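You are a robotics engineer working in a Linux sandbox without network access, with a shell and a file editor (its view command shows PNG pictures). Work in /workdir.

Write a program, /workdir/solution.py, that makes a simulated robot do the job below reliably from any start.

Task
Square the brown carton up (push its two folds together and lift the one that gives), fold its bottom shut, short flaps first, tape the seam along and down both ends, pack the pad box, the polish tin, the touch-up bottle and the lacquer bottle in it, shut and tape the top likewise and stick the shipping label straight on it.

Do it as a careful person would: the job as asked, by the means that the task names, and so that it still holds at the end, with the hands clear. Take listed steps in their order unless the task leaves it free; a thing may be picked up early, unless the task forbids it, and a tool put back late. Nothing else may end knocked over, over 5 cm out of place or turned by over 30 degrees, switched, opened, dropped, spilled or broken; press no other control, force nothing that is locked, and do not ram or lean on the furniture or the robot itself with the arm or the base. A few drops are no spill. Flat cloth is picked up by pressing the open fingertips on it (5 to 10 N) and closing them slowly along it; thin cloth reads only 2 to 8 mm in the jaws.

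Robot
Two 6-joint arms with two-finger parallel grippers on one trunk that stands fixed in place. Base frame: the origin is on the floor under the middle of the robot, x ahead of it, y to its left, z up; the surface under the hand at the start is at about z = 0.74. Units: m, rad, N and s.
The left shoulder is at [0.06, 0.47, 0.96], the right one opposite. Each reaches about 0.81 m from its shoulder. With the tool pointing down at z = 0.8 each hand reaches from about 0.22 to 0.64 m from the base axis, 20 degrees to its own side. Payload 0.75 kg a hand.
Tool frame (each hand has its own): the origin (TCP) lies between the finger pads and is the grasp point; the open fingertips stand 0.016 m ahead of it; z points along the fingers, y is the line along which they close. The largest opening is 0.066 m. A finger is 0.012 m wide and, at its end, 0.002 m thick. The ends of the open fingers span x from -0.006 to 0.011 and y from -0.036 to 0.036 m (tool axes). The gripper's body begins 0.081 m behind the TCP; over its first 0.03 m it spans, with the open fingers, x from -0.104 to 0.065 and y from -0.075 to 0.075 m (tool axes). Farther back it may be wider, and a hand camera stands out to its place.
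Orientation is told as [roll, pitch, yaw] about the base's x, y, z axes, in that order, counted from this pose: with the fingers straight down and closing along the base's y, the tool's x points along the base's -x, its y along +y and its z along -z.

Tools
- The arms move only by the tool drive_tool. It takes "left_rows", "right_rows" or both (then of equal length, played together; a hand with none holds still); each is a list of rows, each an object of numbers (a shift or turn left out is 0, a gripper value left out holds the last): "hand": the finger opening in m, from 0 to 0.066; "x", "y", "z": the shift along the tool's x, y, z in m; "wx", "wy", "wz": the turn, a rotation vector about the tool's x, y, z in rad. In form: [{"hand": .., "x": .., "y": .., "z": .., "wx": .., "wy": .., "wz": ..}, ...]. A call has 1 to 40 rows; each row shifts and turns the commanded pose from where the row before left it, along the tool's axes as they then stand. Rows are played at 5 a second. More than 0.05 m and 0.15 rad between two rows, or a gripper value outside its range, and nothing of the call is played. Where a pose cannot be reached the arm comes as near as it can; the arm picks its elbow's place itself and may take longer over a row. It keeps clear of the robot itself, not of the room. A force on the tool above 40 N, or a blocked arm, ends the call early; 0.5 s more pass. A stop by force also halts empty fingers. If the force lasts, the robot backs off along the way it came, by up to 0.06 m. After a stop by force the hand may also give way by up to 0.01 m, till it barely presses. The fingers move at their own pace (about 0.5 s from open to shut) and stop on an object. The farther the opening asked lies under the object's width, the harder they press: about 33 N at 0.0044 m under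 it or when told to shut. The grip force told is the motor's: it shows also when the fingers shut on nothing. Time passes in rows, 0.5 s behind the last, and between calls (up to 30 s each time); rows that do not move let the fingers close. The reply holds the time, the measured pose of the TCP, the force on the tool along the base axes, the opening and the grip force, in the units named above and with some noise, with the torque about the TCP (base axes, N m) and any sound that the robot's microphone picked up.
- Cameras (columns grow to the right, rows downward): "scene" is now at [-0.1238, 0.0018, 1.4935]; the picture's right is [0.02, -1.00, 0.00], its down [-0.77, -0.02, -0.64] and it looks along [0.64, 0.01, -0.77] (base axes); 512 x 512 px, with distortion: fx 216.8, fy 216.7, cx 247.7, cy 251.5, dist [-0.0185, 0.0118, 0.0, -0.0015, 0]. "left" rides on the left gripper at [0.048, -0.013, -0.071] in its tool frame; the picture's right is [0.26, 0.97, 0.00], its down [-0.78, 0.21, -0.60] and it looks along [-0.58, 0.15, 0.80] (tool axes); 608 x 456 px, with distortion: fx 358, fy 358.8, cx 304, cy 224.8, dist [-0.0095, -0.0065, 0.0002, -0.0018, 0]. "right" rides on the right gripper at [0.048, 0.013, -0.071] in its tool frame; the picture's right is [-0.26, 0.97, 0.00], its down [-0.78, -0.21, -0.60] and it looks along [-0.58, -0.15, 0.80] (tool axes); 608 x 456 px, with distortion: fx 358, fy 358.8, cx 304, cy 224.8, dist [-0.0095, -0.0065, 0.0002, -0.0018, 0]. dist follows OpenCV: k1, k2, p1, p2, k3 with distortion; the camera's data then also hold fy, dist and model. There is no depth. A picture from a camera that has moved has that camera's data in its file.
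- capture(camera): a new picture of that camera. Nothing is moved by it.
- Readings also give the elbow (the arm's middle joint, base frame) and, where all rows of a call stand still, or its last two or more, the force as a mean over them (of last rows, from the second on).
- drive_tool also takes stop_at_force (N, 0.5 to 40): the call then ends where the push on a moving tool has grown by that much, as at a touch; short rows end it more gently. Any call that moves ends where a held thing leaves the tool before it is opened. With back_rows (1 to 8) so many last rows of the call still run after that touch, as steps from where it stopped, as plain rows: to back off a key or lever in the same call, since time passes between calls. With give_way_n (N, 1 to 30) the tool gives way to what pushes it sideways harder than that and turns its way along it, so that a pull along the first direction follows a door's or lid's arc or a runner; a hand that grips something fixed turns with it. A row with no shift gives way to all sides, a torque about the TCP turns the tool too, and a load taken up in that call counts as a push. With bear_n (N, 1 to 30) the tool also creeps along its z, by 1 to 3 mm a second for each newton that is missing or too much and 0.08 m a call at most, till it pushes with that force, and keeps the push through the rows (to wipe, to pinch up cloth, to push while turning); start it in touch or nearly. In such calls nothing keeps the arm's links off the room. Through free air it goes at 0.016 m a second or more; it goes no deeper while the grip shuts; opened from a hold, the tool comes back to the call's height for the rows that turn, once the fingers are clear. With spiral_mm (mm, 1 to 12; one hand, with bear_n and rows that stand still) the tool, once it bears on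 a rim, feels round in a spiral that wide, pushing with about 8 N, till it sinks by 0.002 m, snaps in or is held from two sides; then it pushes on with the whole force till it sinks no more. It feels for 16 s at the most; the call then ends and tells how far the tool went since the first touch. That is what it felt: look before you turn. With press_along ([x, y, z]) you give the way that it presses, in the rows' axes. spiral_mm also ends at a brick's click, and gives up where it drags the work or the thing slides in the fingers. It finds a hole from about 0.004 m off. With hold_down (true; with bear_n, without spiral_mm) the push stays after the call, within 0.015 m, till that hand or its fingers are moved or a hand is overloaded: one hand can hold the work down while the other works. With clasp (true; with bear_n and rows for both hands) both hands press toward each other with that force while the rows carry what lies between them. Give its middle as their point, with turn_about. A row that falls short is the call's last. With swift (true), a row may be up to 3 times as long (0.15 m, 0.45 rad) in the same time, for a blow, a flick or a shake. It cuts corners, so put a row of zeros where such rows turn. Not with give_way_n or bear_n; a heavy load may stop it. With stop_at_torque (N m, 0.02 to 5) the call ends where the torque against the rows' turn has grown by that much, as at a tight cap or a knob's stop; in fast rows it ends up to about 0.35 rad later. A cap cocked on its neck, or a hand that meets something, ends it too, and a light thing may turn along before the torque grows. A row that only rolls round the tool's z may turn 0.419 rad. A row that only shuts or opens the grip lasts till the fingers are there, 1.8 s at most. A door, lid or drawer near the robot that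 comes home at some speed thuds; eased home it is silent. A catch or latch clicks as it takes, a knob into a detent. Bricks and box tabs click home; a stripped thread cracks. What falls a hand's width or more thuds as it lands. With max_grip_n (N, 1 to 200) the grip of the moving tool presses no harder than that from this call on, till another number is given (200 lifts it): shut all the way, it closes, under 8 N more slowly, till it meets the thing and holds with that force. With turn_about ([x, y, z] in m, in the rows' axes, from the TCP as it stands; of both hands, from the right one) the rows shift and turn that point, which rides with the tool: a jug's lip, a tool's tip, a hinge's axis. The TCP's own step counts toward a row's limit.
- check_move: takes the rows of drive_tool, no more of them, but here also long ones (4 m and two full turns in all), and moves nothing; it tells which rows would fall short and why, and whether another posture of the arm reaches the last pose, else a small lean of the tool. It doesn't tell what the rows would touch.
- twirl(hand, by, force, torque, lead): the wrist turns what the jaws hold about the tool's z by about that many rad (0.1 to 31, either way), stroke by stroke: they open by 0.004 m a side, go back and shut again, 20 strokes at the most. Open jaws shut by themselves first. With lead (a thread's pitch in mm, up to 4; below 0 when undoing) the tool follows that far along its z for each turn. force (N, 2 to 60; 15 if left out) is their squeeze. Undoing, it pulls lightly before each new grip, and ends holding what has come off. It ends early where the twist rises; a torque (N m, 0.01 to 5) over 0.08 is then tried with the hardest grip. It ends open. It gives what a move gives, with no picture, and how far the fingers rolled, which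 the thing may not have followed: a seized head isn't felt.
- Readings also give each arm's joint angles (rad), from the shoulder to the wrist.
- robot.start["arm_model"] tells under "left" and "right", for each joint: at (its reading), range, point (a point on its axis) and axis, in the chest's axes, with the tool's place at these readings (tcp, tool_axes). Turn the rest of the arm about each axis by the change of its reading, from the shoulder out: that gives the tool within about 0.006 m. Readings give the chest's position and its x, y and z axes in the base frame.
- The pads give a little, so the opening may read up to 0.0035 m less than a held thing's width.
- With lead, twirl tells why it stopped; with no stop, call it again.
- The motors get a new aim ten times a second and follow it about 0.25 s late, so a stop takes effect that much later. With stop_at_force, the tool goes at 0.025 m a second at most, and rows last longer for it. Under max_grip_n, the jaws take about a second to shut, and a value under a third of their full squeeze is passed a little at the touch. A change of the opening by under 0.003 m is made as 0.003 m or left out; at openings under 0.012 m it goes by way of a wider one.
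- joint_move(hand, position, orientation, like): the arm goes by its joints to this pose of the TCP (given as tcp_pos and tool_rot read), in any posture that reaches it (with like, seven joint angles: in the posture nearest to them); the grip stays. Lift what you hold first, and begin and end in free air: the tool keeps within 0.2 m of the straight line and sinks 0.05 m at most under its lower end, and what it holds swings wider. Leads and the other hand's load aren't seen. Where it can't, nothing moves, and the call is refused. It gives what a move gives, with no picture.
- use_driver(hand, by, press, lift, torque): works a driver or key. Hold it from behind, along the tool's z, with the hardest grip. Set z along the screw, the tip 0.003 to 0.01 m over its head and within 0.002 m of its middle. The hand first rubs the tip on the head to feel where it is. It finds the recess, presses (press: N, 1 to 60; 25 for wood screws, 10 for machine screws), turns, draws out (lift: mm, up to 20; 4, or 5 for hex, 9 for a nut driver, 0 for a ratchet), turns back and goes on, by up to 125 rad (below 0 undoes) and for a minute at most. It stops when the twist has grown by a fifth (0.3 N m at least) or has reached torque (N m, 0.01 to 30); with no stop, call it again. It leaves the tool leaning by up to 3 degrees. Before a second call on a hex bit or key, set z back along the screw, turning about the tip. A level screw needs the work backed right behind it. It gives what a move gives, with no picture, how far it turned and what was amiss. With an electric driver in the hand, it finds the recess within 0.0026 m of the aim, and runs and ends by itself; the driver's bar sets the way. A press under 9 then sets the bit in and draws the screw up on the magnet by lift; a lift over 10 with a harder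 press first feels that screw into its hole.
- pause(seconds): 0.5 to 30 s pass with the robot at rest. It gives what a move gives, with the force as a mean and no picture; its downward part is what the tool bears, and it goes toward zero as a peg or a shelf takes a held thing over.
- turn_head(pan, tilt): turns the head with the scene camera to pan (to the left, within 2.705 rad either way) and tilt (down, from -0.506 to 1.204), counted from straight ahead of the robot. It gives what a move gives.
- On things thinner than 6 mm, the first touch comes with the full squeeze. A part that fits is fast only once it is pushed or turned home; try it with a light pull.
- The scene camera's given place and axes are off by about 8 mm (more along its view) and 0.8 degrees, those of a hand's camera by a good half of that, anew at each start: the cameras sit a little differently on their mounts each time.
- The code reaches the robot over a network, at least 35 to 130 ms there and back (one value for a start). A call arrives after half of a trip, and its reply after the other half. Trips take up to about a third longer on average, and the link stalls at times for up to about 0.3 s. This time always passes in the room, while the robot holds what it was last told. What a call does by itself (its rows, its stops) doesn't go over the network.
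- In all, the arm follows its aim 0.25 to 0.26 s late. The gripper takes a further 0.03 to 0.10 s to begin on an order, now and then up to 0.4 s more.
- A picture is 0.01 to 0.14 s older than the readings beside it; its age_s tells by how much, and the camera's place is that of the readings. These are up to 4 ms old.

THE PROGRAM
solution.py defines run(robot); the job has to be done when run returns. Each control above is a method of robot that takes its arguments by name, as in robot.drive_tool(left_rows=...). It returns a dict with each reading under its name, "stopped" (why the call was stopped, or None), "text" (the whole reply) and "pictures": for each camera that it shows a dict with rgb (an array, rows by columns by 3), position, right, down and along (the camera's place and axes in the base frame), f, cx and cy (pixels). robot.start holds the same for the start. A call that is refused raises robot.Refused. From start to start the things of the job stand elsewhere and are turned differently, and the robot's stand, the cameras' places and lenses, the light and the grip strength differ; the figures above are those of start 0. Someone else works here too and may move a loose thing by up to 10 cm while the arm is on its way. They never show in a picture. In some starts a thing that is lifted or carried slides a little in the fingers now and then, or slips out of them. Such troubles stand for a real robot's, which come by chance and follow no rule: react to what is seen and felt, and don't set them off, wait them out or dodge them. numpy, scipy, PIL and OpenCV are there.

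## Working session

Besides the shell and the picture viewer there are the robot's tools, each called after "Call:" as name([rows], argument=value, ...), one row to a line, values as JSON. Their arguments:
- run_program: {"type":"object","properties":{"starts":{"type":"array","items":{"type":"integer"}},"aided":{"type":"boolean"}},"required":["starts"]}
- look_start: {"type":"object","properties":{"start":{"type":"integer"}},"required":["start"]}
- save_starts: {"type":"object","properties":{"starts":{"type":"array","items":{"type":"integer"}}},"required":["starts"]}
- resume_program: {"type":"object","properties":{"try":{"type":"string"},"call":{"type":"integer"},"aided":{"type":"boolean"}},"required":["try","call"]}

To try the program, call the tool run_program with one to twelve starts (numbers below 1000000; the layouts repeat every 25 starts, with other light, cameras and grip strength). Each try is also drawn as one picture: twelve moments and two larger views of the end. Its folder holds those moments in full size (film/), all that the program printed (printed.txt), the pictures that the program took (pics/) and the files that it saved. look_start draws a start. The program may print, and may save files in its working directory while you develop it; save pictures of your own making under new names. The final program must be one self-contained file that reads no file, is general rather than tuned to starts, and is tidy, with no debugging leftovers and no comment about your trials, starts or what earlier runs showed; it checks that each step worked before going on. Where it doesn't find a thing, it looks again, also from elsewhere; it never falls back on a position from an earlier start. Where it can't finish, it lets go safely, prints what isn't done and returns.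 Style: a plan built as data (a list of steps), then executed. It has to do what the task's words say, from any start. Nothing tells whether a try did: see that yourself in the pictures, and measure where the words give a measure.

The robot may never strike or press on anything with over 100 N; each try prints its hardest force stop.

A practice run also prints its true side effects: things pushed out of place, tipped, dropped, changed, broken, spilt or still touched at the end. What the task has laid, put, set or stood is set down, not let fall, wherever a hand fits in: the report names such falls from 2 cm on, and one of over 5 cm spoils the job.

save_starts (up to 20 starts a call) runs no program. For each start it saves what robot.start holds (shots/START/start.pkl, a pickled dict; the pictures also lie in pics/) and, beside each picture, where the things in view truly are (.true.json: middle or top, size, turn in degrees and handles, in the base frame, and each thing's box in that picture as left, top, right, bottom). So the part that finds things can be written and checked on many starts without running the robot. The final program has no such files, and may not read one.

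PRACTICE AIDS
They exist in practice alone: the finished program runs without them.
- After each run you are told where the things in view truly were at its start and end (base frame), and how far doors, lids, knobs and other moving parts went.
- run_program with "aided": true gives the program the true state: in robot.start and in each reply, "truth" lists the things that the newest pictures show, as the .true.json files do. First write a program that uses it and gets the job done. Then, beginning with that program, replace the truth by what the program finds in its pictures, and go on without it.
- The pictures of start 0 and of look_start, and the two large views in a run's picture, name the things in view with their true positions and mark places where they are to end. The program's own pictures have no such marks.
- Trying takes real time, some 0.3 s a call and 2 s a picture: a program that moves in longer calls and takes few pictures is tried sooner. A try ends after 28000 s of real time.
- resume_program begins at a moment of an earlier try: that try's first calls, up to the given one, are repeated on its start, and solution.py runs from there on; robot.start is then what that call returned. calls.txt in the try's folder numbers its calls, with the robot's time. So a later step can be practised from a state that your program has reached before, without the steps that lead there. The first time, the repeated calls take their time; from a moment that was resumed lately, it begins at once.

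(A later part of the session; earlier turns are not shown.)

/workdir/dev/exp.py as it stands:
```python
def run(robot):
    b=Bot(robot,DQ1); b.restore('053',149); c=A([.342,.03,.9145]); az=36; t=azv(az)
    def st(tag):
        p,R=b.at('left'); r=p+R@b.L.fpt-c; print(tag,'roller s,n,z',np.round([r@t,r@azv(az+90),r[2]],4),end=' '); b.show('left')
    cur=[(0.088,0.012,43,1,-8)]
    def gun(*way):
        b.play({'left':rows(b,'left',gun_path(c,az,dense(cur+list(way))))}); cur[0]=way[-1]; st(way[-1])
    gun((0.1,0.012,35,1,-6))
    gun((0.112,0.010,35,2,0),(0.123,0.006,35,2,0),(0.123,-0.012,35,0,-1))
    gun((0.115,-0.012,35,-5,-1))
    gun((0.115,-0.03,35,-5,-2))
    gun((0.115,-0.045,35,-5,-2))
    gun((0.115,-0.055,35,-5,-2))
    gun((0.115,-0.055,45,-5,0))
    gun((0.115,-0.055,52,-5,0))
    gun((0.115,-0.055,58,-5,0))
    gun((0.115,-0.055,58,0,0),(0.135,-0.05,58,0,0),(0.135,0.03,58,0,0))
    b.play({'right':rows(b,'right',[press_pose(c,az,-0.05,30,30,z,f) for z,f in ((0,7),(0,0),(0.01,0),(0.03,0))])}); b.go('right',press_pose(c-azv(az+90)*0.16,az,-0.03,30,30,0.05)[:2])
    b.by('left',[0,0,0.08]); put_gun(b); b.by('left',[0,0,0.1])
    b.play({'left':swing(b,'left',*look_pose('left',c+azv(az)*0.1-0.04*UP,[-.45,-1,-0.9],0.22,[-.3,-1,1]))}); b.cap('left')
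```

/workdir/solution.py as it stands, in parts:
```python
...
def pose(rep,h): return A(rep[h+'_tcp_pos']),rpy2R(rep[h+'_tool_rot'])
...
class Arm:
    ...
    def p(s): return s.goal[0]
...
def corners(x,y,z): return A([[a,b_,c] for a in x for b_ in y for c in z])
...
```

View /tmp/m.png

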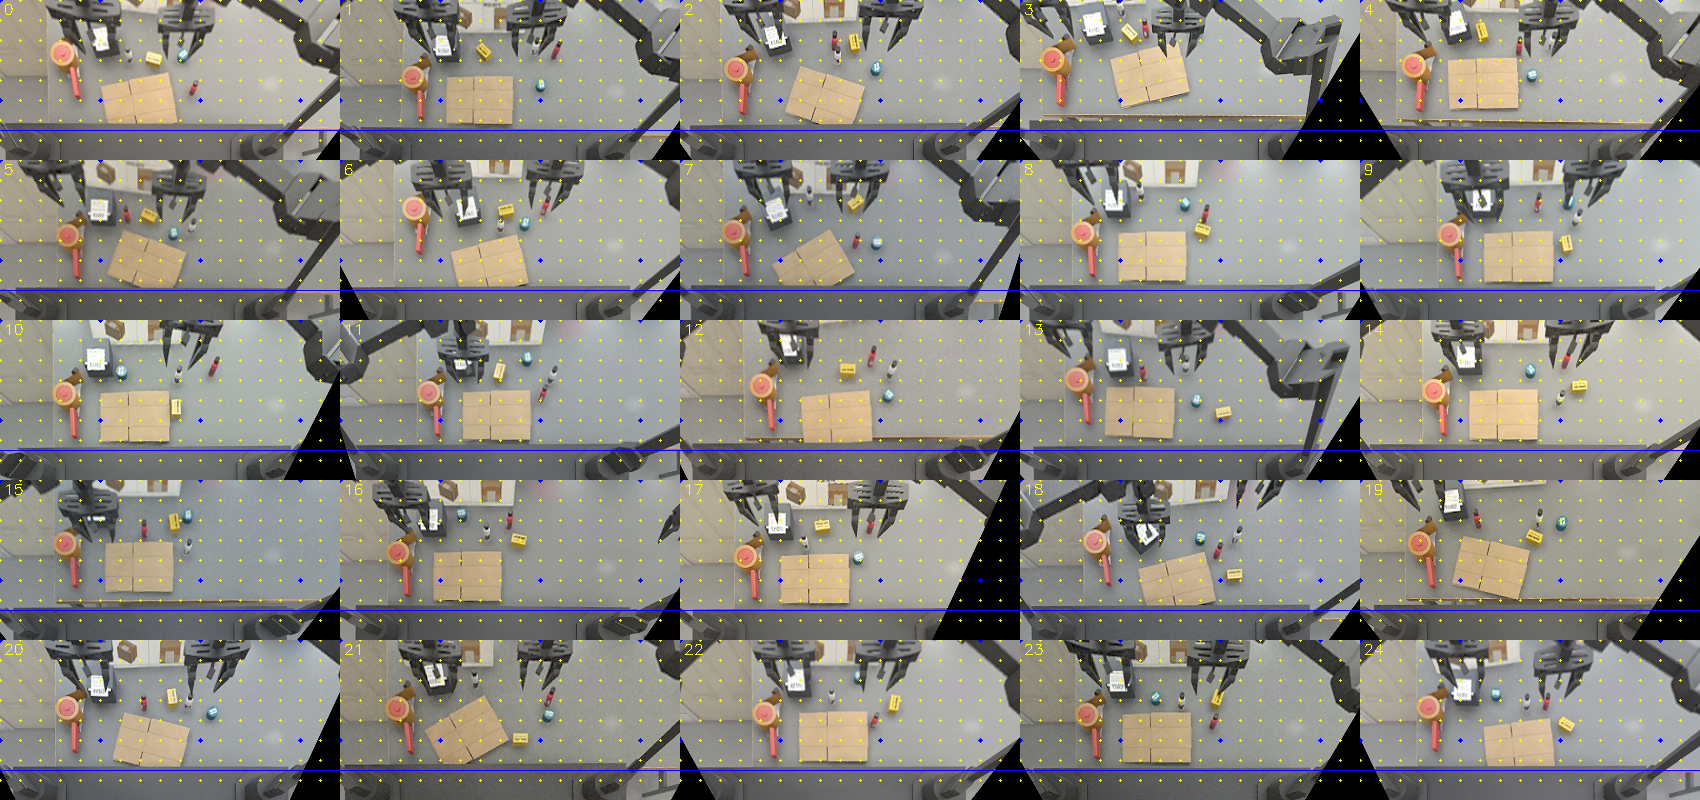

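```bash
mkdir -p /workdir/src && cd /workdir
cat > src/a_base.py <<'E'
"""Makes up a flat carton, tapes it, packs it and labels it, with two arms and three cameras.

Lengths are in metres and forces in newtons. Joint angles are in radians, all other angles in degrees.
"""
import itertools
import math
from collections import namedtuple

import cv2
import numpy as np
from scipy.ndimage import map_coordinates
from scipy.optimize import least_squares
from scipy.spatial.transform import Rotation

SIDES = ('left', 'right')
INWARD = {'left': -1.0, 'right': 1.0}       # the way along y from each arm to the robot's middle
TABLE = 0.74
WIDE = 0.066                                # the fingers' largest opening
ZERO = np.zeros(3)
UP = np.array([0.0, 0.0, 1.0])


class Failure(Exception):
    """A step did not do what it was meant to."""


class Stopped(Failure):
    """The robot ended a move early."""


def require(condition, complaint):
    if not condition:
        raise Failure(complaint)


# ---------------------------------------------------------------- geometry

def vec(*values):
    return np.array(values, float)


def norm(v):
    return float(np.linalg.norm(v))


def unit(v):
    return np.asarray(v, float) / norm(v)


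def sin(degrees):
    return math.sin(math.radians(degrees))


def cos(degrees):
    return math.cos(math.radians(degrees))


def heading(azimuth):
    return vec(cos(azimuth), sin(azimuth), 0)


def azimuth_of(v):
    return math.degrees(math.atan2(v[1], v[0]))


def wrap(degrees, period=360):
    return (degrees + period / 2) % period - period / 2


def rot_y(radians):
    c, s = math.cos(radians), math.sin(radians)
    return np.array([[c, 0, s], [0, 1, 0], [-s, 0, c]])


def rot_z(radians):
    c, s = math.cos(radians), math.sin(radians)
    return np.array([[c, -s, 0], [s, c, 0], [0, 0, 1]])


def yawed(degrees):
    return rot_z(math.radians(degrees))


def turn(rotation_vector):
    return cv2.Rodrigues(np.asarray(rotation_vector, float))[0]


def turn_about(axis, degrees):
    return turn(unit(axis) * math.radians(degrees))


def turn_between(first, second):
    """The rotation vector from one set of axes to another, in the first."""
    return Rotation.from_matrix(first.T @ second).as_rotvec()


def axes_from(z, x):
    z = unit(z)
    x = unit(x - z * np.dot(x, z))
    return np.c_[x, np.cross(z, x), z]


def leaning(toward, lean):
    """Tool axes with the fingers down and pointing `lean` degrees toward a level direction.

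    The bulky side of the hand (its -x) faces that direction too.
    """
    return axes_from(toward * sin(lean) - UP * cos(lean), -toward * cos(lean) - UP * sin(lean))


class Frame(namedtuple('Frame', 'p R')):
    """A place and three axes."""

    def at(self, *local):
        return self.p + self.R @ vec(*local)

    def place(self, points):
        return self.p + np.asarray(points, float) @ self.R.T

    def local(self, points):
        return (np.asarray(points, float) - self.p) @ self.R

    def __mul__(self, other):
        return Frame(self.place(other.p), self.R @ other.R)

    @property
    def inverse(self):
        return Frame(self.local(ZERO), self.R.T)

    @property
    def yaw(self):
        return azimuth_of(self.R[:, 0])


def level(x, y, z, yaw):
    return Frame(vec(x, y, z), yawed(yaw))


Block = namedtuple('Block', 'frame half')


def block(frame, xs, ys, zs):
    """The block that spans these ranges along a frame's axes."""
    span = np.array([xs, ys, zs], float)
    return Block(Frame(frame.place(span.mean(1)), frame.R), np.abs(span[:, 1] - span[:, 0]) / 2)


# ---------------------------------------------------------------- the arms' build

BASE = Frame(ZERO, np.eye(3))
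HAND_DOWN = np.diag([-1.0, 1.0, -1.0])
SHOULDER = {'left': vec(0.06, 0.47, 0.96), 'right': vec(0.06, -0.47, 0.96)}
UPPER_ARM, ELBOW_OFFSET, FOREARM, HAND = math.hypot(0.3, 0.06), math.atan2(0.06, 0.3), 0.3, 0.1997
JOINT_LOW = vec(-3.054, -1.815, 0.3, -3.054, 0.12, -3.054)       # elbow and wrist are kept bent
JOINT_HIGH = vec(3.054, 1.2217, 3.1067, 3.054, 2.199, 3.054)
TIP = 0.016                                                     # the fingertips, ahead of the TCP
TIP_BACK, TIP_MIDDLE, TIP_FRONT = -0.005, 0.001, 0.008          # and their span along the tool's x

# How far a joint stays behind its aim: by friction, under the arm's weight, and under a torque.
FRICTION = vec(0.0022, 0.003, 0.006, 0.0035, 0.004, 0.0025)
FRICTION_BY_LOAD = vec(0, 0.0017, 0, 0, 0, 0)
SAG = vec(0, 0.0031, 0.0026, 0.011, 0, 0)
STIFFNESS = vec(70, 420, 360, 60, 70, 12)

Posture = namedtuple('Posture', 'tool elbow wrist pivots axes')


def posture(side, q):
    sign, shoulder = INWARD[side], SHOULDER[side]
    base = rot_z(sign * q[0])
    elbow = shoulder + base @ rot_y(q[1] + ELBOW_OFFSET)[:, 2] * UPPER_ARM
    forearm = base @ rot_y(q[1] + q[2]) @ rot_z(sign * q[3])
    wrist = elbow + forearm[:, 2] * FOREARM
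    R = forearm @ rot_y(q[4]) @ rot_z(sign * q[5])
    axes = np.array([sign * UP, base[:, 1], base[:, 1], sign * forearm[:, 2], forearm[:, 1], sign * R[:, 2]])
    pivots = np.array([shoulder, shoulder, elbow, wrist, wrist, wrist])
    return Posture(Frame(wrist + R[:, 2] * HAND, R), elbow, wrist, pivots, axes)


def joints_for(side, tool):
    """The joint angles that put the tool there, or None if it is too far."""
    sign = INWARD[side]
    reach = tool.p - tool.R[:, 2] * HAND - SHOULDER[side]
    bend = (reach @ reach - UPPER_ARM ** 2 - FOREARM ** 2) / (2 * UPPER_ARM * FOREARM)
    if abs(bend) > 1:
        return None
    bend = math.acos(bend)
    swing = math.atan2(reach[1], reach[0])
    slope = math.atan2(math.hypot(*reach[:2]), reach[2])
    slope -= math.atan2(FOREARM * math.sin(bend), UPPER_ARM + FOREARM * math.cos(bend))
    M = (rot_z(swing) @ rot_y(slope + bend)).T @ tool.R
    return vec(sign * swing, slope - ELBOW_OFFSET, bend + ELBOW_OFFSET, sign * math.atan2(M[1, 2], M[0, 2]),
               math.acos(np.clip(M[2, 2], -1, 1)), sign * math.atan2(M[2, 1], -M[2, 0]))


def leeway(q):
    """How far the joints are from their ends; below zero where they cannot be set so."""
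    return -1.0 if q is None else float(min((q - JOINT_LOW).min(), (JOINT_HIGH - q).min()))


def joint_torques(arm_posture, point, force):
    return (np.cross(point - arm_posture.pivots, force) * arm_posture.axes).sum(1)


def weight_torques(arm_posture):
    tool, elbow, wrist, pivots, _ = arm_posture
    links = ((0.8, pivots[0] + (elbow - pivots[0]) * 0.68), (0.32, elbow + (wrist - elbow) * 0.35),
             (0.41, elbow + (wrist - elbow) * 0.8), (0.12, tool.at(0, 0, -0.155)), (0.6, tool.at(-0.015, 0, -0.095)))
    return sum(joint_torques(arm_posture, middle, -9.81 * mass * UP) * (np.arange(6) <= last)
               for last, (mass, middle) in enumerate(links, 1))


def hand_balls(opening):
    """Balls (x, y, z, radius, in tool axes) that fill out the fingers, the gripper and its cameras."""
    finger = ((0.001, 0.002, 0.008, 0.008), (0.003, 0.005, -0.01, 0.012),
              (0.003, 0.01, -0.035, 0.018), (-0.002, 0.014, -0.065, 0.026))
    balls = [(x, way * (opening / 2 + y), z, radius) for way in (-1, 1) for x, y, z, radius in finger]
    balls += [(0, y, -0.099, 0.026) for y in (-0.056, -0.019, 0.019, 0.056)]
    balls += [(0.046, 0, -0.08, 0.026), (-0.08, 0, -0.106, 0.033), (-0.045, 0, -0.135, 0.03),
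              (0, 0, -0.135, 0.04), (0, 0, -0.17, 0.038), (0, 0, -0.2, 0.042)]
    return np.array(balls)


def arm_balls(side, q, on_hand):
    """The balls of a whole arm in the base frame; `on_hand` are those that ride with the tool."""
    tool, elbow, wrist, _, _ = posture(side, q)
    shares = np.linspace(0.16, 1, 6)[:, None]
    links = np.r_[wrist + (elbow - wrist) * shares, elbow + (SHOULDER[side] - elbow) * shares[:3]]
    return np.r_[np.c_[tool.place(on_hand[:, :3]), on_hand[:, 3]], np.c_[links, np.full(len(links), 0.045)]]


def gaps_to_blocks(balls, blocks):
    """For each block, how far the nearest ball is from it."""
    middles, axes, halves = (np.array(part) for part in zip(*((b.frame.p, b.frame.R, b.half) for b in blocks)))
    over = np.abs((balls[None, :, :3] - middles[:, None]) @ axes) - halves[:, None]
    return (np.linalg.norm(np.maximum(over, 0), axis=2) + np.minimum(over.max(2), 0) - balls[:, 3]).min(1)


def gap_between(first, second):
    apart = np.linalg.norm(first[:, None, :3] - second[None, :, :3], axis=2)
    return (apart - first[:, None, 3] - second[None, :, 3]).min()


E
cat > src/b_drive.py <<'E'
# ---------------------------------------------------------------- moving the arms

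# Where the tool is to be, how its fingers stand (None: as they are) and what it is to push with.
Way = namedtuple('Way', 'p R opening force', defaults=(None, ZERO))

# What a hand holds: the balls that fill it out, its mass and middle, and the point that it works with.
Load = namedtuple('Load', 'balls mass middle point', defaults=(0.0, ZERO, ZERO))
EMPTY = Load(np.zeros((0, 4)))

FIXTURES = [block(BASE, (0, 2), (-2, 2), (TABLE - 0.1, TABLE)),         # the table
            block(BASE, (-0.4, 0.19), (-0.62, 0.62), (0.79, 0.83)),     # the robot's deck
            block(BASE, (-0.1, 0.16), (0.37, 0.57), (0.83, 0.92)),      # the arms' feet
            block(BASE, (-0.1, 0.16), (-0.57, -0.37), (0.83, 0.92)),
            block(BASE, (-0.3, -0.06), (-0.08, 0.08), (0.83, 1.6))]     # the head's post
CLEARANCE = 0.025


def fingertips_at(point, R, corner=TIP_MIDDLE, opening=None, force=ZERO):
    return Way(point - R @ vec(corner, 0, TIP), R, opening, force)


def raised(way, height):
    return way._replace(p=way.p + UP * height)


def rows_between(first, second, step):
    """How many rows the move from one way to another takes."""
    return max(norm(second.p - first.p) / step, norm(turn_between(first.R, second.R)) / min(0.12, 8 * step))


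class Arm:
    """One arm: where it is meant to be, and the aim that gets its soft, misread joints there."""

    def __init__(self, side, reply):
        self.side = side
        self.offset = np.zeros(6)       # true joint angles less those read
        self.mount = np.zeros(6)        # the camera's turn and shift on the hand
        self.load = EMPTY
        self.opening = WIDE
        self.restart(reply)

    def restart(self, reply):
        """Takes the arm as it stands; its aim is no longer known exactly."""
        self.aim = self.read_tool(reply)
        self.q = self.true_joints(reply)
        self.slack = np.zeros(6)        # which way each joint last moved
        self.trim = np.zeros(6)
        self.force = ZERO
        self.aim_known = False

    def read_tool(self, reply):
        R = Rotation.from_euler('xyz', reply[self.side + '_tool_rot']).as_matrix() @ HAND_DOWN
        return Frame(vec(*reply[self.side + '_tcp_pos']), R)

    def read_joints(self, reply):
        rough = np.delete(vec(*reply[self.side + '_joint angles']), 2)
        fine = joints_for(self.side, self.read_tool(reply))
        return fine if fine is not None and np.abs(fine - rough).max() < 0.05 else rough

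    def true_joints(self, reply):
        return self.read_joints(reply) + self.offset

    @property
    def way(self):
        return Way(*posture(self.side, self.q).tool)

    def balls(self, q=None, opening=None):
        on_hand = np.r_[hand_balls(self.opening if opening is None else opening), self.load.balls]
        return arm_balls(self.side, self.q if q is None else q, on_hand)

    def advance(self, q, force):
        """Goes on to the next joint angles and returns the aim for them."""
        now = posture(self.side, q)
        weight = weight_torques(now)
        friction = FRICTION + FRICTION_BY_LOAD * np.abs(weight)
        self.slack = np.clip(self.slack + 2 * (q - self.q) / friction, -1, 1)
        self.q, self.force = q, force
        torque = joint_torques(now, now.tool.place(self.load.point), force)
        torque += joint_torques(now, now.tool.place(self.load.middle), 9.81 * self.load.mass * UP)
        lead = self.slack * friction - SAG * weight + torque / STIFFNESS + self.trim
        self.aim = posture(self.side, q - self.offset + lead).tool
        return self.aim


class Body:
    """Both arms, moved in true coordinates and round the things on the table."""

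    def __init__(self, robot):
        self.robot = robot
        self.reply = robot.start
        self.arms = {side: Arm(side, self.reply) for side in SIDES}
        self.things = {}                # name: the blocks that it takes up
        self.sounds = []
        self.random = np.random.default_rng(0)

    # readings

    def tool(self, side):
        return posture(side, self.arms[side].true_joints(self.reply)).tool

    def miss(self, side):
        """From where the tool is meant to be to where it is."""
        return self.tool(side).p - self.arms[side].way.p

    def opening(self, side):
        return self.reply[side + '_opening']

    def take(self, reply):
        self.reply = reply
        for line in reply['text'].splitlines():
            if line.startswith('heard:'):
                self.sounds += [sound.strip() for sound in line[6:].split(',')]
        if reply['stopped'] or 'out of reach' in reply['text']:
            for arm in self.arms.values():
                arm.restart(reply)
            raise Stopped(reply['stopped'] or 'a hand fell short')

    # moves that are given row by row

    def play(self, tracks, **options):
        """Plays, for each side, a list of (joint angles, opening, force)."""
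        length = max(len(track) for track in tracks.values())
        rows = {side: [] for side in tracks}
        for i in range(length):
            steps = {}
            for side, track in tracks.items():
                arm, (q, opening, force) = self.arms[side], track[min(i, len(track) - 1)]
                before = arm.aim
                after = arm.advance(q, force)
                steps[side] = before.R, after.p - before.p, turn_between(before.R, after.R), opening
            parts = 1 + int(max(max(norm(shift) / 0.048, norm(spin) / 0.145) for _, shift, spin, _ in steps.values()))
            for side, (R, shift, spin, opening) in steps.items():
                for part in range(parts):
                    values = np.r_[shift @ R @ turn(spin * part / parts), spin] / parts
                    rows[side].append(dict(zip(('x', 'y', 'z', 'wx', 'wy', 'wz'), values.tolist())))
                    if opening is not None:
                        rows[side][-1]['hand'] = self.arms[side].opening = float(opening)
        for first in range(0, len(rows[side]), 40):
            self.take(self.robot.drive_tool(**{s + '_rows': r[first:first + 40] for s, r in rows.items()}, **options))

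    def follow(self, ways, **options):
        """Plays, for each side, a list of ways, one a row."""
        tracks = {}
        for side, track in ways.items():
            joints = [joints_for(side, way) for way in track]
            require(min(map(leeway, joints)) > 0, f'the {side} hand cannot reach')
            require(np.abs(np.diff([self.arms[side].q] + joints, axis=0)).max() < 1.5, f'the {side} wrist would wrap')
            tracks[side] = [(q, way.opening, way.force) for q, way in zip(joints, track)]
        self.play(tracks, **options)

    def sweep(self, sides, pose, keys, step=0.008):
        """Moves through `pose(side, *key)` as its numbers run evenly from key to key."""
        keys = [vec(*key) for key in keys]
        between = []
        for first, last in zip(keys, keys[1:]):
            count = 1
            for side in sides:
                ways = [pose(side, *key) for key in np.linspace(first, last, 5)]
                rows = sum(rows_between(a, b, step) for a, b in zip(ways, ways[1:]))
                count = max(count, rows, norm(ways[-1].force - ways[0].force) / 2.5)
            between += list(np.linspace(first, last, math.ceil(count - 0.01) + 1)[1:])
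        self.follow({side: [pose(side, *key) for key in between] for side in sides})

    def glide(self, goals, step=0.02, **options):
        """Moves each side's tool in a straight line to its way."""
        starts = {side: self.arms[side].way._replace(force=self.arms[side].force) for side in goals}
        count = max(max(rows_between(starts[s], goals[s], step), norm(goals[s].force - starts[s].force) / 4, 1)
                    for s in goals)
        shares = np.linspace(0, 1, math.ceil(count - 0.01) + 1)[1:]
        self.follow({side: [Way(a.p + (b.p - a.p) * k, a.R @ turn(turn_between(a.R, b.R) * k), b.opening,
                                a.force + (b.force - a.force) * k) for k in shares]
                     for side, a, b in ((s, starts[s], goals[s]) for s in goals)}, **options)

    def shift(self, side, by, step=0.02):
        way = self.arms[side].way
        self.glide({side: way._replace(p=way.p + by)}, step)

    def grip(self, side, opening, **options):
        arm = self.arms[side]
        self.play({side: [(arm.q, opening, arm.force)] * 4}, **options)

    def wait(self, seconds):
        self.take(self.robot.pause(seconds=seconds))

    def settle(self, *sides):
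        """Works off what the joints still lack; for hands in free air."""
        for _ in range(2):
            tracks = {}
            for side in sides:
                arm = self.arms[side]
                lack = arm.q - arm.true_joints(self.reply)
                if norm(self.miss(side)) > 0.0012 or np.abs(lack).max() > 0.012:
                    arm.trim = np.clip(arm.trim + lack, -0.02, 0.02)
                    arm.slack = np.where(np.abs(lack) > 0.002, np.sign(lack), arm.slack)
                    tracks[side] = [(arm.q, None, arm.force)] * 2
            if not tracks:
                return
            self.play(tracks)

    # moves through free air

    def blocks(self, ignore=()):
        return FIXTURES + [b for name, blocks in self.things.items() if name not in ignore for b in blocks]

    def room(self, side, q, opening=None, ignore=()):
        """The gaps from an arm, set so, to all blocks and to the other arm."""
        balls = self.arms[side].balls(q, opening)
        other = self.arms['right' if side == 'left' else 'left']
        return np.r_[gaps_to_blocks(balls, self.blocks(ignore)), gap_between(balls, other.balls())]

    def route(self, side, goal, opening):
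        """Joint angles to pass through on a free way to `goal`."""
        start = self.arms[side].q
        ends = [(self.room(side, q, opening), posture(side, q).tool.p) for q in (start, goal)]

        def is_free(a, b):
            for q in np.linspace(a, b, 3 + int(np.abs(b - a).max() / 0.04))[1:-1]:
                place = posture(side, q).tool.p
                needed = np.minimum(*(gaps + 0.15 * norm(place - end) for gaps, end in ends)) - 0.004
                if (self.room(side, q, opening) < np.minimum(needed, CLEARANCE)).any():
                    return False
            return True

        def nearby(q, spread):
            tool = posture(side, q).tool
            moved = tool.p + UP * self.random.uniform(0, 0.2) - tool.R[:, 2] * self.random.uniform(0, 0.06)
            found = joints_for(side, Frame(moved + self.random.normal(0, spread, 3), tool.R))
            usable = leeway(found) > 0.03 and np.abs(found - q).max() < 1.5
            return found if usable else np.clip(q + self.random.normal(0, 4 * spread, 6), JOINT_LOW, JOINT_HIGH)

        if is_free(start, goal):
            return [goal]
        for spread in np.linspace(0.005, 0.15, 400):
            path = [start, nearby(start, spread), nearby((start + goal) / 2, spread), nearby(goal, spread), goal]
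            if all(is_free(a, b) for a, b in zip(path, path[1:])):
                for i in (2, 1, 1):
                    if i + 1 < len(path) and is_free(path[i - 1], path[i + 1]):
                        del path[i]
                return path[1:]
        raise Failure(f'no free way for the {side} arm')

    def anchor(self, side):
        """Gives the arm an aim in absolute terms, so that rows count from a known pose again."""
        arm = self.arms[side]
        arm.trim = np.zeros(6)
        aim = arm.advance(arm.q, ZERO)
        orientation = Rotation.from_matrix(aim.R @ HAND_DOWN).as_euler('xyz')
        self.take(self.robot.joint_move(hand=side, position=aim.p.tolist(), orientation=orientation.tolist(),
                                        like=np.insert(arm.q - arm.offset, 2, 0).tolist()))
        arm.aim_known = True

    def track_to(self, side, way, step):
        arm = self.arms[side]
        goal = joints_for(side, way)
        require(leeway(goal) > 0, f'the {side} hand cannot reach')
        path = [arm.q] + self.route(side, goal, max(arm.opening, way.opening or 0))
        track = []
        for a, b in zip(path, path[1:]):
            tools = [posture(side, q).tool for q in np.linspace(a, b, 11)]
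            count = max(10 * max(rows_between(u, v, step) for u, v in zip(tools, tools[1:])), np.abs(b - a).max() / 0.15)
            track += [(q, way.opening, ZERO) for q in np.linspace(a, b, 2 + int(count))[1:]]
        return track

    def travel(self, goals, step=0.035):
        """Takes each side's tool through free air to its way; both at once where they keep apart."""
        for side in goals:
            if not self.arms[side].aim_known:
                self.anchor(side)
            self.arms[side].trim = np.zeros(6)
        tracks = {side: self.track_to(side, way, step) for side, way in goals.items()}
        if len(tracks) == 2:
            pairs = ([self.arms[s].balls(t[min(i, len(t) - 1)][0], WIDE) for s, t in tracks.items()]
                     for i in range(max(map(len, tracks.values()))))
            gaps = [gap_between(*pair) for pair in pairs]
            if min(gaps) < min(CLEARANCE, gaps[0] - 0.004, gaps[-1] - 0.004):
                for side, way in goals.items():
                    self.travel({side: way}, step)
                return
        self.play(tracks)

    def rest(self, *sides):
        """Takes hands up and to their own side, out of the other's and the head's way."""
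        self.travel({side: Way(vec(0.3, -0.42 * INWARD[side], 1.06), HAND_DOWN) for side in sides})


E
```

```text
(no output)
```

```bash
cd /workdir && cat > src/d_carton.py <<'E'
# ---------------------------------------------------------------- the standing carton
# Its frame lies in the middle of its upper rim, with x along the seam.

def stand_box(job, box, flaps=FLAP, flare=0.0):
    """Notes where the carton stands, and how high and wide its upper flaps reach."""
    job.box = box
    job.body.things['carton'] = [block(box, (-LENGTH / 2 - CARD, LENGTH / 2 + CARD),
                                       (-WIDTH / 2 - CARD - flare, WIDTH / 2 + CARD + flare),
                                       (TABLE - box.p[2], flaps))]


def cage_way(side, x, y, z, yaw, lift, gap):
    """The open fingers either side of one of two opposite corners."""
    box, sign = level(x, y, z, yaw), INWARD[side]
    inward = sign * box.R @ unit((1, 1, 0))
    corner = box.at(-sign * (LENGTH / 2 + CARD), -sign * (WIDTH / 2 + CARD), lift - 0.0185)
    return fingertips_at(corner + inward * (0.031 - gap), leaning(inward, 35), TIP_BACK, WIDE)


def slide_box(job, goal):
    """Slides and turns the standing carton, caged between the hands by two corners."""
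    body, start = job.body, job.box
    here = (*start.p, start.yaw)
    there = (*goal.p[:2], start.p[2], goal.yaw + (5 if goal.yaw > start.yaw + 15 else 0))     # it lags this way round
    body.travel({side: cage_way(side, *here, 0.03, 0.05) for side in SIDES})
    body.sweep(SIDES, cage_way, [(*here, 0.03, 0.05), (*here, 0, 0.02), (*here, 0, 0.003), (*there, 0, 0.003),
                                 (*there, 0, 0.02), (*there, 0.03, 0.05)], step=0.009)


def clasp_way(side, x, y, z, yaw, roll, gap, force):
    """The open fingertips flat on one end wall; at roll 0 the hand's bulky side is up."""
    axis = heading(yaw)
    inward, across = INWARD[side] * axis, turn_about(axis, roll) @ -UP
    tilt = np.interp(roll, (0, 180), (8, -8))
    R = axes_from(inward * cos(tilt) + across * sin(tilt), across)
    point = vec(x, y, z) - inward * (LENGTH / 2 + CARD + gap + 0.006 * abs(sin(tilt)))
    return fingertips_at(point, R, opening=WIDE, force=inward * force)


def roll_box(job, start, end, height):
    """Clasps the carton by its end walls, lifts it, rolls it and sets it down.

    `start` and `end` are the point between the hands, its yaw and the hands' roll.
    """
    body, force = job.body, 5
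    high_start, high_end = ((*key[:2], height, *key[3:]) for key in (start, end))
    near_start, near_end = ((*key[:2], key[2] + 0.03, *key[3:]) for key in (start, end))
    body.travel({side: clasp_way(side, *near_start, 0.035, 0) for side in SIDES})
    body.sweep(SIDES, clasp_way, [(*near_start, 0.035, 0), (*start, 0.012, 0), (*start, 0.004, 0), (*start, 0, 0),
                                  (*start, 0, force / 2), (*start, 0, force), (*high_start, 0, force)])
    body.sweep(SIDES, clasp_way, [(*high_start, 0, force), (*high_end, 0, force)], step=0.011)
    body.sweep(SIDES, clasp_way, [(*high_end, 0, force), (*end, 0, force)], step=0.007)
    body.sweep(SIDES, clasp_way, [(*end, 0, force), (*end, 0, 0), (*end, 0.015, 0), (*near_end, 0.035, 0)])


def flap_way(hinge, out, R, opening, angle, radius, gap, push, face=1):
    """The fingertips on a flap that is folded in by `angle`: on its outer face (1) or its inner (-1)."""
    along = UP * cos(angle) - out * sin(angle)
    normal = face * (out * cos(angle) + UP * sin(angle))
    point = hinge + along * radius + normal * (CARD * (face > 0) + gap + 0.006 * abs(normal @ R[:, 0]))
    return fingertips_at(point, R, opening=opening, force=-normal * push)


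def short_flap_pose(box):
    def pose(side, angle, radius, gap, push):
        out = -INWARD[side] * box.R[:, 0]
        R = leaning(out, -np.interp(angle, (90, 140), (20, 12)))
        return flap_way(box.p + out * LENGTH / 2 - UP * CARD, out, R, 0.0, angle, radius, gap, push)
    return pose


def long_flap_pose(box, face=1):
    def pose(side, angle, radius, gap, push):
        out = -INWARD[side] * box.R[:, 1]
        R = leaning(-out, 45 if face > 0 else np.interp(angle, (-75, 0), (25, 38)))
        return flap_way(box.p + out * WIDTH / 2, out, R, WIDE, angle, radius, gap, push, face)
    return pose


def fold_short_flaps(job):
    """Folds both short flaps far in and holds them, so that they spring back to about level."""
    body, pose = job.body, short_flap_pose(job.box)
    body.travel({side: pose(side, -10, 0.06, 0.04, 0) for side in SIDES})
    body.sweep(SIDES, pose, [(-10, 0.06, 0.04, 0), (0, 0.05, 0.008, 0)])
    body.settle(*SIDES)
    body.sweep(SIDES, pose, [(0, 0.05, 0.008, 0), (5, 0.05, 0, 0), (45, 0.05, 0, 2), (90, 0.04, 0, 3),
                             (142, 0.03, 0, 4)], step=0.005)
    job.note('short')
    body.wait(25)
    body.sweep(SIDES, pose, [(142, 0.03, 0, 4), (120, 0.03, 0.002, 0), (70, 0.035, 0.004, 0), (70, 0.035, 0.06, 0)])


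def fold_long_flaps(job, flare=0):
    """Folds both long flaps down; they spring back half way."""
    body, pose = job.body, long_flap_pose(job.box)
    body.travel({side: pose(side, -flare, 0.065, 0.045, 0) for side in SIDES})
    body.sweep(SIDES, pose, [(-flare, 0.065, 0.045, 0), (-flare, 0.045, 0.015, 0), (-flare, 0.045, 0.004, 0)])
    body.settle(*SIDES)
    body.sweep(SIDES, pose, [(-flare, 0.045, 0.004, 0), (18 - flare, 0.045, 0, 4), (30, 0.045, 0, 7),
                             (90, 0.045, 0, 7)], step=0.0035)
    job.note('long')
    body.wait(8)
    body.sweep(SIDES, pose, [(90, 0.045, 0, 7), (45, 0.045, 0, 0), (30, 0.045, 0, 0), (30, 0.07, 0.05, 0)], step=0.005)


def flare_long_flaps(job):
    """Bends both long flaps outward, so that a hand fits between them."""
    body, pose = job.body, long_flap_pose(job.box, face=-1)
    body.travel({side: pose(side, 0, 0.1, 0.02, 0) for side in SIDES})
    body.sweep(SIDES, pose, [(0, 0.1, 0.02, 0), (0, 0.055, 0.02, 0)])
    body.sweep(SIDES, pose, [(0, 0.055, 0.02, 0), (0, 0.055, 0.008, 0), (-25, 0.055, 0.003, 4), (-50, 0.053, 0, 6),
                             (-80, 0.05, 0, 6)], step=0.004)
    job.note('flared')
    body.wait(3)
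    body.sweep(SIDES, pose, [(-80, 0.05, 0, 6), (-45, 0.053, 0, 0), (-30, 0.055, 0.015, 0), (-30, 0.085, 0.04, 0)])


E
cat > src/c_see.py <<'E'
LENGTH, WIDTH, HEIGHT, FLAP, CARD = 0.2, 0.14, 0.101, 0.07, 0.003
E
cat > dev/hook.py <<'E'
# ======== dev only
import pickle, glob, time, traceback
np.set_printoptions(suppress=True, linewidth=200, precision=4)
class Proxy:
    def __init__(s, robot, n=0):
        s._r = robot; s.start = robot.start; s.Refused = robot.Refused; s.n = n; s.truth = robot.start.get('truth'); s.ncap = 0; s.last = robot.start; s.tag = ''
    def __getattr__(s, name):
        if name.startswith('_'): raise AttributeError(name)
        f = getattr(s._r, name)
        def call(**k):
            r = f(**k); s.n += 1
            if r.get('truth'): s.truth = r['truth']
            if name == 'capture':
                c = k['camera']; pickle.dump(dict(cam=c, tag=s.tag, n=s.n, pic=r['pictures'][c], rep={a: v for a, v in s.last.items() if a not in ('pictures', 'text', 'truth')}, truth=r.get('truth')), open('cap%03d.pkl' % s.ncap, 'wb')); s.ncap += 1
            else:
                s.last = r
                for l in r['text'].split('\n'):
                    if l and not l.startswith(('left_', 'right_', 'time:', 'chest ', 'head pan', 'left joints allow', 'right joints allow', 'stops so far', 'truth')): print('   >', s.n, l[:160])
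            return r
        return call
def truths(job): return {x['name'].replace('brown carton', 'c').replace(' ', '_'): x for x in job.body.robot.truth or []}
def tt(job, tag='', more=(), cam='scene'):
    r = job.body.robot; r.tag = tag
    if cam: r.capture(camera=cam)
    t = truths(job); o = []
    for n, x in t.items():
        if 'now' in x and (abs(x['now']) > 1.5 or 'wall' in n) and 'back_wall' not in n: o.append('%s=%d' % (''.join(w[0] for w in n.replace('back', 'k').split('_')[1:3]), x['now']))
    o.sort()
    if 'c_inside' in t: o.append('in %s y%d' % (t['c_inside']['top'], t['c_inside']['yaw']))
    for n in ('c',) + tuple(more):
        if n in t: x = t[n]; o.append('%s %s y%d t%d' % (n, x['centre'], x['yaw'], x['tilt']))
    print('  T#%d' % r.n, tag, ' '.join(o), '| miss', *[np.round(job.body.miss(s) * 1000).astype(int) for s in SIDES])
def true_box(job, z, near):
    t = truths(job)['c_inside']; return level(t['top'][0], t['top'][1], z, near + wrap(t['yaw'] - near, 180))
def save(job, name):
    r = job.body.robot; job.body.robot = None; rep = job.body.reply; job.body.reply = {k: v for k, v in rep.items() if k != 'pictures'}
    pickle.dump({k: v for k, v in vars(job).items() if k not in ('note', 'body', 'eyes')} | dict(body=plain(job.body), eyes=plain(getattr(job, 'eyes', None))), open('state%04d.pkl' % r.n, 'wb')) if False else open('state%04d.pkl' % r.n, 'wb').write(dumps(job))
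    job.body.robot = r; job.body.reply = rep; print('== saved at call', r.n, 't=%d' % rep.get('time', 0), name)
import io
class P_(pickle.Pickler):
    def persistent_id(s, o):
        if (isinstance(o, type) or callable(o)) and getattr(o, '__name__', None) in globals() and globals()[o.__name__] is o: return o.__name__
class U_(pickle.Unpickler):
    def persistent_load(s, n): return globals()[n]
def dumps(o): f = io.BytesIO(); P_(f).dump(o); return f.getvalue()
def load(robot, run, call):
    job = U_(open(glob.glob('/workdir/runs/%03d_start*/state%04d.pkl' % (run, call) if isinstance(run, int) else '/workdir/runs/%s/state%04d.pkl' % (run, call))[0], 'rb')).load()
    job.body.robot = Proxy(robot, call); return job
DQ1 = {'left': [-0.2, -0.1, 0.5, 0.2, -0.9, -3.2], 'right': [1.0, 0.1, -0.3, -2.9, -0.2, -1.5]}
def look_way(side, target, direction, dist, right):
    s = -INWARD[side]; cam = Frame(vec(0.048, -0.013 * s, -0.071), axes_from(vec(-0.58, 0.15 * s, 0.80), vec(0.26 * s, 0.97, 0)))
    d = unit(direction); return Way(*(Frame(np.asarray(target) - d * dist, axes_from(d, vec(*right))) * cam.inverse))
E
cat > mk.sh <<'E'
#!/bin/sh
cd /workdir
if [ "$1" = final ]; then cat src/*.py > solution.py; else cat src/*.py dev/hook.py dev/exp.py > solution.py; fi
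python -m py_compile solution.py && echo built
E
chmod +x mk.sh
cat > /tmp/reach.py <<'E'
import glob
for f in sorted(glob.glob('/workdir/src/*.py')): exec(open(f).read())
np.set_printoptions(suppress=True, linewidth=200, precision=2)
def m(pose,keys):
    o=[]
    for s in SIDES:
        qs=[joints_for(s,pose(s,*k)) for a,b in zip(keys,keys[1:]) for k in np.linspace(a,b,8)]
        o.append(min(map(leeway,qs)) if all(q is not None for q in qs) and np.abs(np.diff(qs,axis=0)).max()<1.5 else -9)
    g=min(gap_between(*[arm_balls(s,joints_for(s,pose(s,*k)),hand_balls(pose(s,*k).opening)) for s in SIDES]) for a,b in zip(keys,keys[1:]) for k in np.linspace(a,b,8)) if min(o)>-9 else 0
    return '%.2f %.2f g%.3f'%(*o,g)
for z in (.9115,.847):
  for x,y,az in ((.342,.03,36),(.37,.03,36),(.37,.03,45),(.33,0,36),(.36,.0,45),(.38,.05,45)):
    b=level(x,y,z,az)
    print(z,x,y,az,'short',m(short_flap_pose(b),[(-10,.06,.04,0),(0,.05,0,0),(90,.04,0,0),(142,.03,0,0),(70,.035,.06,0)]),'long',m(long_flap_pose(b),[(-40,.065,.045,0),(0,.045,0,0),(90,.045,0,0),(30,.07,.05,0)]),'flare',m(long_flap_pose(b,-1),[(0,.1,.02,0),(0,.055,.02,0),(-80,.05,0,0)]),'cage',m(cage_way,[(x,y,z,az,.03,.05),(x,y,z,az,0,0),(.36,-.04,z,95,0,0),(.36,-.04,z,95,0.03,0.05)]))
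print(m(clasp_way,[(.36,-.04,.87,90,180,.035,0),(.36,-.04,.84,90,180,0,0),(.36,-.04,.88,90,180,0,0),(.36,-.04,.88,90,90,0,0),(.36,-.04,.88,90,0,0,0),(.36,-.04,.81,90,0,0,0),(.36,-.04,.84,90,0,.035,0)]))
E
python /tmp/reach.py
```

```text
0.9115 0.342 0.03 36 short 0.28 0.50 g0.031 long 0.04 0.53 g0.040 flare 0.38 0.58 g0.047 cage 0.20 0.37 g0.142
0.9115 0.37 0.03 36 short -9.00 0.44 g0.000 long -0.00 0.43 g0.040 flare 0.39 0.36 g0.047 cage 0.21 0.42 g0.142
0.9115 0.37 0.03 45 short 0.43 0.23 g0.031 long 0.15 -9.00 g0.000 flare 0.43 -9.00 g0.000 cage 0.21 0.45 g0.142
0.9115 0.33 0 36 short 0.14 0.51 g0.031 long 0.09 0.63 g0.040 flare 0.41 0.69 g0.047 cage 0.21 0.35 g0.142
0.9115 0.36 0.0 45 short 0.34 0.22 g0.031 long 0.20 0.30 g0.040 flare 0.47 0.35 g0.047 cage 0.22 0.45 g0.142
0.9115 0.38 0.05 45 short 0.44 0.23 g0.031 long 0.11 -9.00 g0.000 flare 0.40 -9.00 g0.000 cage 0.20 0.45 g0.142
0.847 0.342 0.03 36 short 0.40 0.53 g0.031 long -0.06 0.45 g0.040 flare 0.17 0.52 g0.047 cage -0.00 0.23 g0.142
0.847 0.37 0.03 36 short 0.19 0.46 g0.031 long -9.00 0.36 g0.000 flare 0.18 0.44 g0.047 cage 0.01 0.28 g0.142
0.847 0.37 0.03 45 short 0.46 0.25 g0.031 long 0.06 0.08 g0.040 flare 0.24 0.27 g0.047 cage 0.01 0.39 g0.142
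0.847 0.33 0 36 short 0.36 0.54 g0.031 long -0.01 0.54 g0.040 flare 0.21 0.62 g0.047 cage 0.01 0.22 g0.142
0.847 0.36 0.0 45 short 0.42 0.24 g0.031 long 0.11 0.25 g0.040 flare 0.29 0.41 g0.047 cage 0.02 0.39 g0.142
0.847 0.38 0.05 45 short 0.46 0.24 g0.031 long 0.02 -9.00 g0.000 flare 0.20 -9.00 g0.000 cage 0.00 0.39 g0.142
0.21 0.13 g0.206
```

```bash
cd /workdir && python - <<'E'
import re
def sub(f,a,b):
    s=open(f).read(); assert s.count(a)==1,(f,a,s.count(a)); open(f,'w').write(s.replace(a,b))
A='src/a_base.py'; B='src/b_drive.py'; Dd='src/d_carton.py'
sub(A,"JOINT_LOW = vec(-3.054, -1.815, 0.3, -3.054, 0.12, -3.054)       # elbow and wrist are kept bent","JOINT_LOW = vec(-3.054, -1.815, 0.3, -3.054, -1.8326, -3.054)     # the elbow is kept a little bent")
sub(A,'''def joints_for(side, tool):
    """The joint angles that put the tool there, or None if it is too far."""''','''def joint_choices(side, tool):
    """The joint angles that put the tool there: with the wrist bent either way, or none if it is too far."""''')
sub(A,"        return None\n    bend = math.acos","        return []\n    bend = math.acos")
sub(A,'''    return vec(sign * swing, slope - ELBOW_OFFSET, bend + ELBOW_OFFSET, sign * math.atan2(M[1, 2], M[0, 2]),
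               math.acos(np.clip(M[2, 2], -1, 1)), sign * math.atan2(M[2, 1], -M[2, 0]))
''','''    arm = sign * swing, slope - ELBOW_OFFSET, bend + ELBOW_OFFSET
    return [vec(*arm, sign * math.atan2(way * M[1, 2], way * M[0, 2]), way * math.acos(np.clip(M[2, 2], -1, 1)),
                sign * math.atan2(way * M[2, 1], -way * M[2, 0])) for way in (1, -1)]


def joints_near(side, tool, q):
    return min(joint_choices(side, tool), key=lambda choice: np.abs(choice - q).max(), default=None)
''')
sub(A,'''def joint_torques(''','''def trace(side, tools, q):
    """The joint angles for a run of tool poses, going on from q; None where the arm cannot follow."""
    track = []
    for tool in tools:
        before, q = q, joints_near(side, tool, q)
        if leeway(q) <= 0 or np.abs(q - before).max() > 1.2:
            return None
        track.append(q)
    return track


def best_start(side, tools):
    """The joint angles to begin a run of tool poses with, and the least leeway that the run then has."""
    best, best_score, best_leeway = None, -math.inf, -1.0
    for q in joint_choices(side, tools[0]):
        track = trace(side, tools, q)
        if track:
            least = min(map(leeway, track))
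            score = min(least, 0.25) - 0.02 * abs(q[3])
            if score > best_score:
                best, best_score, best_leeway = q, score, least
    return best, best_leeway


def joint_torques(''')
sub(B,"fine = joints_for(self.side, self.read_tool(reply))","fine = joints_near(self.side, self.read_tool(reply), rough)")
sub(B,'''            joints = [joints_for(side, way) for way in track]
            require(min(map(leeway, joints)) > 0, f'the {side} hand cannot reach')
            require(np.abs(np.diff([self.arms[side].q] + joints, axis=0)).max() < 1.5, f'the {side} wrist would wrap')
''','''            joints = trace(side, track, self.arms[side].q)
            require(joints, f'the {side} hand cannot reach')
''')
sub(B,"found = joints_for(side, Frame(moved + self.random.normal(0, spread, 3), tool.R))","found = joints_near(side, Frame(moved + self.random.normal(0, spread, 3), tool.R), q)")
sub(B,'''    def track_to(self, side, way, step):
        arm = self.arms[side]
        goal = joints_for(side, way)
        require(leeway(goal) > 0, f'the {side} hand cannot reach')
''','''    def track_to(self, side, ways, step):
        arm, way = self.arms[side], ways[0]
        goal, _ = best_start(side, ways)
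        require(goal is not None, f'the {side} hand cannot reach')
''')
sub(B,'''        """Takes each side's tool through free air to its way; both at once where they keep apart."""''','''        """Takes each side's tool through free air to the first of its ways, in a posture that suits them all."""''')
sub(B,"tracks = {side: self.track_to(side, way, step) for side, way in goals.items()}","tracks = {side: self.track_to(side, ways, step) for side, ways in goals.items()}")
sub(B,'''                for side, way in goals.items():
                    self.travel({side: way}, step)''','''                for side, ways in goals.items():
                    self.travel({side: ways}, step)''')
sub(B,'''    def rest(self, *sides):''','''    def approach(self, sides, pose, *runs):
        """Travels to where these runs of keys begin."""
        keys = [key for run in runs for key in run]
        self.travel({side: ways_through(side, pose, keys) for side in sides})

    def rest(self, *sides):''')
sub(B,"self.travel({side: Way(vec(0.3, -0.42 * INWARD[side], 1.06), HAND_DOWN) for side in sides})","self.travel({side: [Way(vec(0.3, -0.42 * INWARD[side], 1.06), HAND_DOWN)] for side in sides})")
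sub(B,'''class Arm:''','''def ways_through(side, pose, keys):
    return [pose(side, *key) for a, b in zip(keys, keys[1:]) for key in np.linspace(a, b, 7)]


class Arm:''')
s=open(Dd).read()
i=s.index('def slide_box'); j=s.index('def clasp_way')
s=s[:i]+'''def slide_box(job, goal):
    """Slides and turns the standing carton, caged between the hands by two corners."""
    start = job.box
    here = (*start.p, start.yaw)
    there = (*goal.p[:2], start.p[2], goal.yaw + (5 if goal.yaw > start.yaw + 15 else 0))     # it lags this way round
    keys = [(*here, 0.03, 0.05), (*here, 0, 0.02), (*here, 0, 0.003),
            (*there, 0, 0.003), (*there, 0, 0.02), (*there, 0.03, 0.05)]
    job.body.approach(SIDES, cage_way, keys)
    job.body.sweep(SIDES, cage_way, keys, step=0.009)


'''+s[j:]
i=s.index("    body.travel({side: clasp_way"); j=s.index('def flap_way')
s=s[:i]+'''    lift = [(*near_start, 0.035, 0), (*start, 0.012, 0), (*start, 0.004, 0), (*start, 0, 0),
            (*start, 0, force / 2), (*start, 0, force), (*high_start, 0, force)]
    roll = [lift[-1], (*high_end, 0, force)]
    lower = [roll[-1], (*end, 0, force), (*end, 0, 0), (*end, 0.015, 0), (*near_end, 0.035, 0)]
    body.approach(SIDES, clasp_way, lift, roll, lower)
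    body.sweep(SIDES, clasp_way, lift)
    job.note('lifted')
    body.sweep(SIDES, clasp_way, roll, step=0.011)
    job.note('rolled')
    body.sweep(SIDES, clasp_way, lower, step=0.007)


'''+s[j:]
i=s.index('def fold_short_flaps')
s=s[:i]+'''def bend_flaps(job, pose, near, bend, seconds, away):
    """Both hands come near a pair of flaps, bend them, hold them so and leave them."""
    body = job.body
    bend, away = near[-1:] + bend, bend[-1:] + away
    body.approach(SIDES, pose, near, bend, away)
    body.sweep(SIDES, pose, near)
    body.settle(*SIDES)
    body.sweep(SIDES, pose, bend, step=0.004)
    job.note('bent')
    body.wait(seconds)
    body.sweep(SIDES, pose, away, step=0.006)


def fold_short_flaps(job):
    """Folds both short flaps far in and holds them, so that they spring back to about level."""
    bend_flaps(job, short_flap_pose(job.box), near=[(-10, 0.06, 0.04, 0), (0, 0.05, 0.008, 0)],
               bend=[(5, 0.05, 0, 0), (45, 0.05, 0, 2), (90, 0.04, 0, 3), (142, 0.03, 0, 4)], seconds=25,
               away=[(120, 0.03, 0.002, 0), (70, 0.035, 0.004, 0), (70, 0.035, 0.06, 0)])


def fold_long_flaps(job, flare=0):
    """Folds both long flaps down; they spring back half way."""
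    bend_flaps(job, long_flap_pose(job.box),
               near=[(-flare, 0.065, 0.045, 0), (-flare, 0.045, 0.015, 0), (-flare, 0.045, 0.004, 0)],
               bend=[(18 - flare, 0.045, 0, 4), (30, 0.045, 0, 7), (90, 0.045, 0, 7)], seconds=8,
               away=[(45, 0.045, 0, 0), (30, 0.045, 0, 0), (30, 0.07, 0.05, 0)])


def flare_long_flaps(job):
    """Bends both long flaps outward, so that a hand fits between them."""
    bend_flaps(job, long_flap_pose(job.box, face=-1), near=[(0, 0.1, 0.02, 0), (0, 0.055, 0.02, 0)],
               bend=[(0, 0.055, 0.008, 0), (-25, 0.055, 0.003, 4), (-50, 0.053, 0, 6), (-80, 0.05, 0, 6)], seconds=3,
               away=[(-45, 0.053, 0, 0), (-30, 0.055, 0.015, 0), (-30, 0.085, 0.04, 0)])


'''
open(Dd,'w').write(s)
s=open('/tmp/reach.py').read()
i=s.index('def m('); j=s.index('for z in')
s=s[:i]+'''def m(pose,keys,sides=SIDES):
    o=''
    for s in sides:
        w=ways_through(s,pose,keys); q,l=best_start(s,w)
        if q is None: o+=' ---       '; continue
        T=np.array(trace(s,w,q)); j=np.minimum(T-JOINT_LOW,JOINT_HIGH-T).min(0).argmin()
        o+=' %.2fj%d%s%.2f'%(l,j+1,'+-'[int(q[4]<0)],abs(T[:,4]).min())
    return o
'''+s[j:]
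open('/tmp/reach.py','w').write(s)
E
python /tmp/reach.py
```

```text
0.9115 0.342 0.03 36 short  0.28j3+1.42 0.50j6+0.95 long  0.62j3+0.16 0.53j2+1.29 flare  1.01j3+0.50 0.58j2+1.41 cage  0.90j2+0.32 0.45j2+0.49
0.9115 0.37 0.03 36 short  ---        0.44j6+0.96 long  0.66j3+0.12 0.43j2+1.37 flare  1.06j3+0.51 0.36j3+1.49 cage  0.84j2+0.33 0.45j2+0.54
0.9115 0.37 0.03 45 short  0.43j3+1.41 0.23j6+0.91 long  0.70j3+0.27 ---        flare  1.08j3+0.55 ---        cage  0.93j2+0.32 0.45j2+0.68
0.9115 0.33 0 36 short  0.14j3+1.46 0.51j6+0.90 long  0.69j3+0.21 0.63j2+1.26 flare  1.09j3+0.53 0.69j2+1.35 cage  0.88j2+0.33 0.45j2+0.47
0.9115 0.36 0.0 45 short  0.34j3+1.44 0.22j6+0.86 long  0.78j3+0.32 0.30j2+1.50 flare  1.06j2+0.59 0.35j3+1.60 cage  0.90j2+0.33 0.45j2+0.67
0.9115 0.38 0.05 45 short  0.44j3+1.40 0.23j6+0.95 long  0.65j3+0.23 ---        flare  1.04j3+0.52 ---        cage  0.93j2+0.32 0.45j2+0.70
0.847 0.342 0.03 36 short  0.40j2+1.26 0.53j6+0.78 long  0.33j4-0.06 0.45j2+1.19 flare  0.91j3+0.29 0.52j2+1.25 cage  ---        0.39j2+0.35
0.847 0.37 0.03 36 short  0.19j3+1.34 0.46j6+0.79 long  0.27j4-0.02 0.36j2+1.26 flare  0.97j3+0.30 0.44j2+1.33 cage  ---        0.39j2+0.40
0.847 0.37 0.03 45 short  0.46j2+1.24 0.25j6+0.73 long  0.62j3-0.18 0.08j2+1.46 flare  0.99j3+0.36 0.27j3+1.53 cage  0.80j2+0.12 0.39j2+0.56
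0.847 0.33 0 36 short  0.36j2+1.30 0.54j6+0.72 long  0.53j4-0.11 0.54j2+1.16 flare  0.99j3+0.33 0.62j2+1.19 cage  0.76j2+0.13 0.39j2+0.34
0.847 0.36 0.0 45 short  0.42j2+1.28 0.24j6+0.68 long  0.70j3-0.23 0.25j2+1.39 flare  0.97j2+0.41 0.41j2+1.43 cage  0.77j2+0.13 0.39j2+0.55
0.847 0.38 0.05 45 short  0.46j2+1.24 0.24j6+0.76 long  0.57j3-0.14 ---        flare  0.94j3+0.32 ---        cage  0.80j2+0.12 0.39j2+0.57
 0.21j6+1.19 0.13j6+1.30
```

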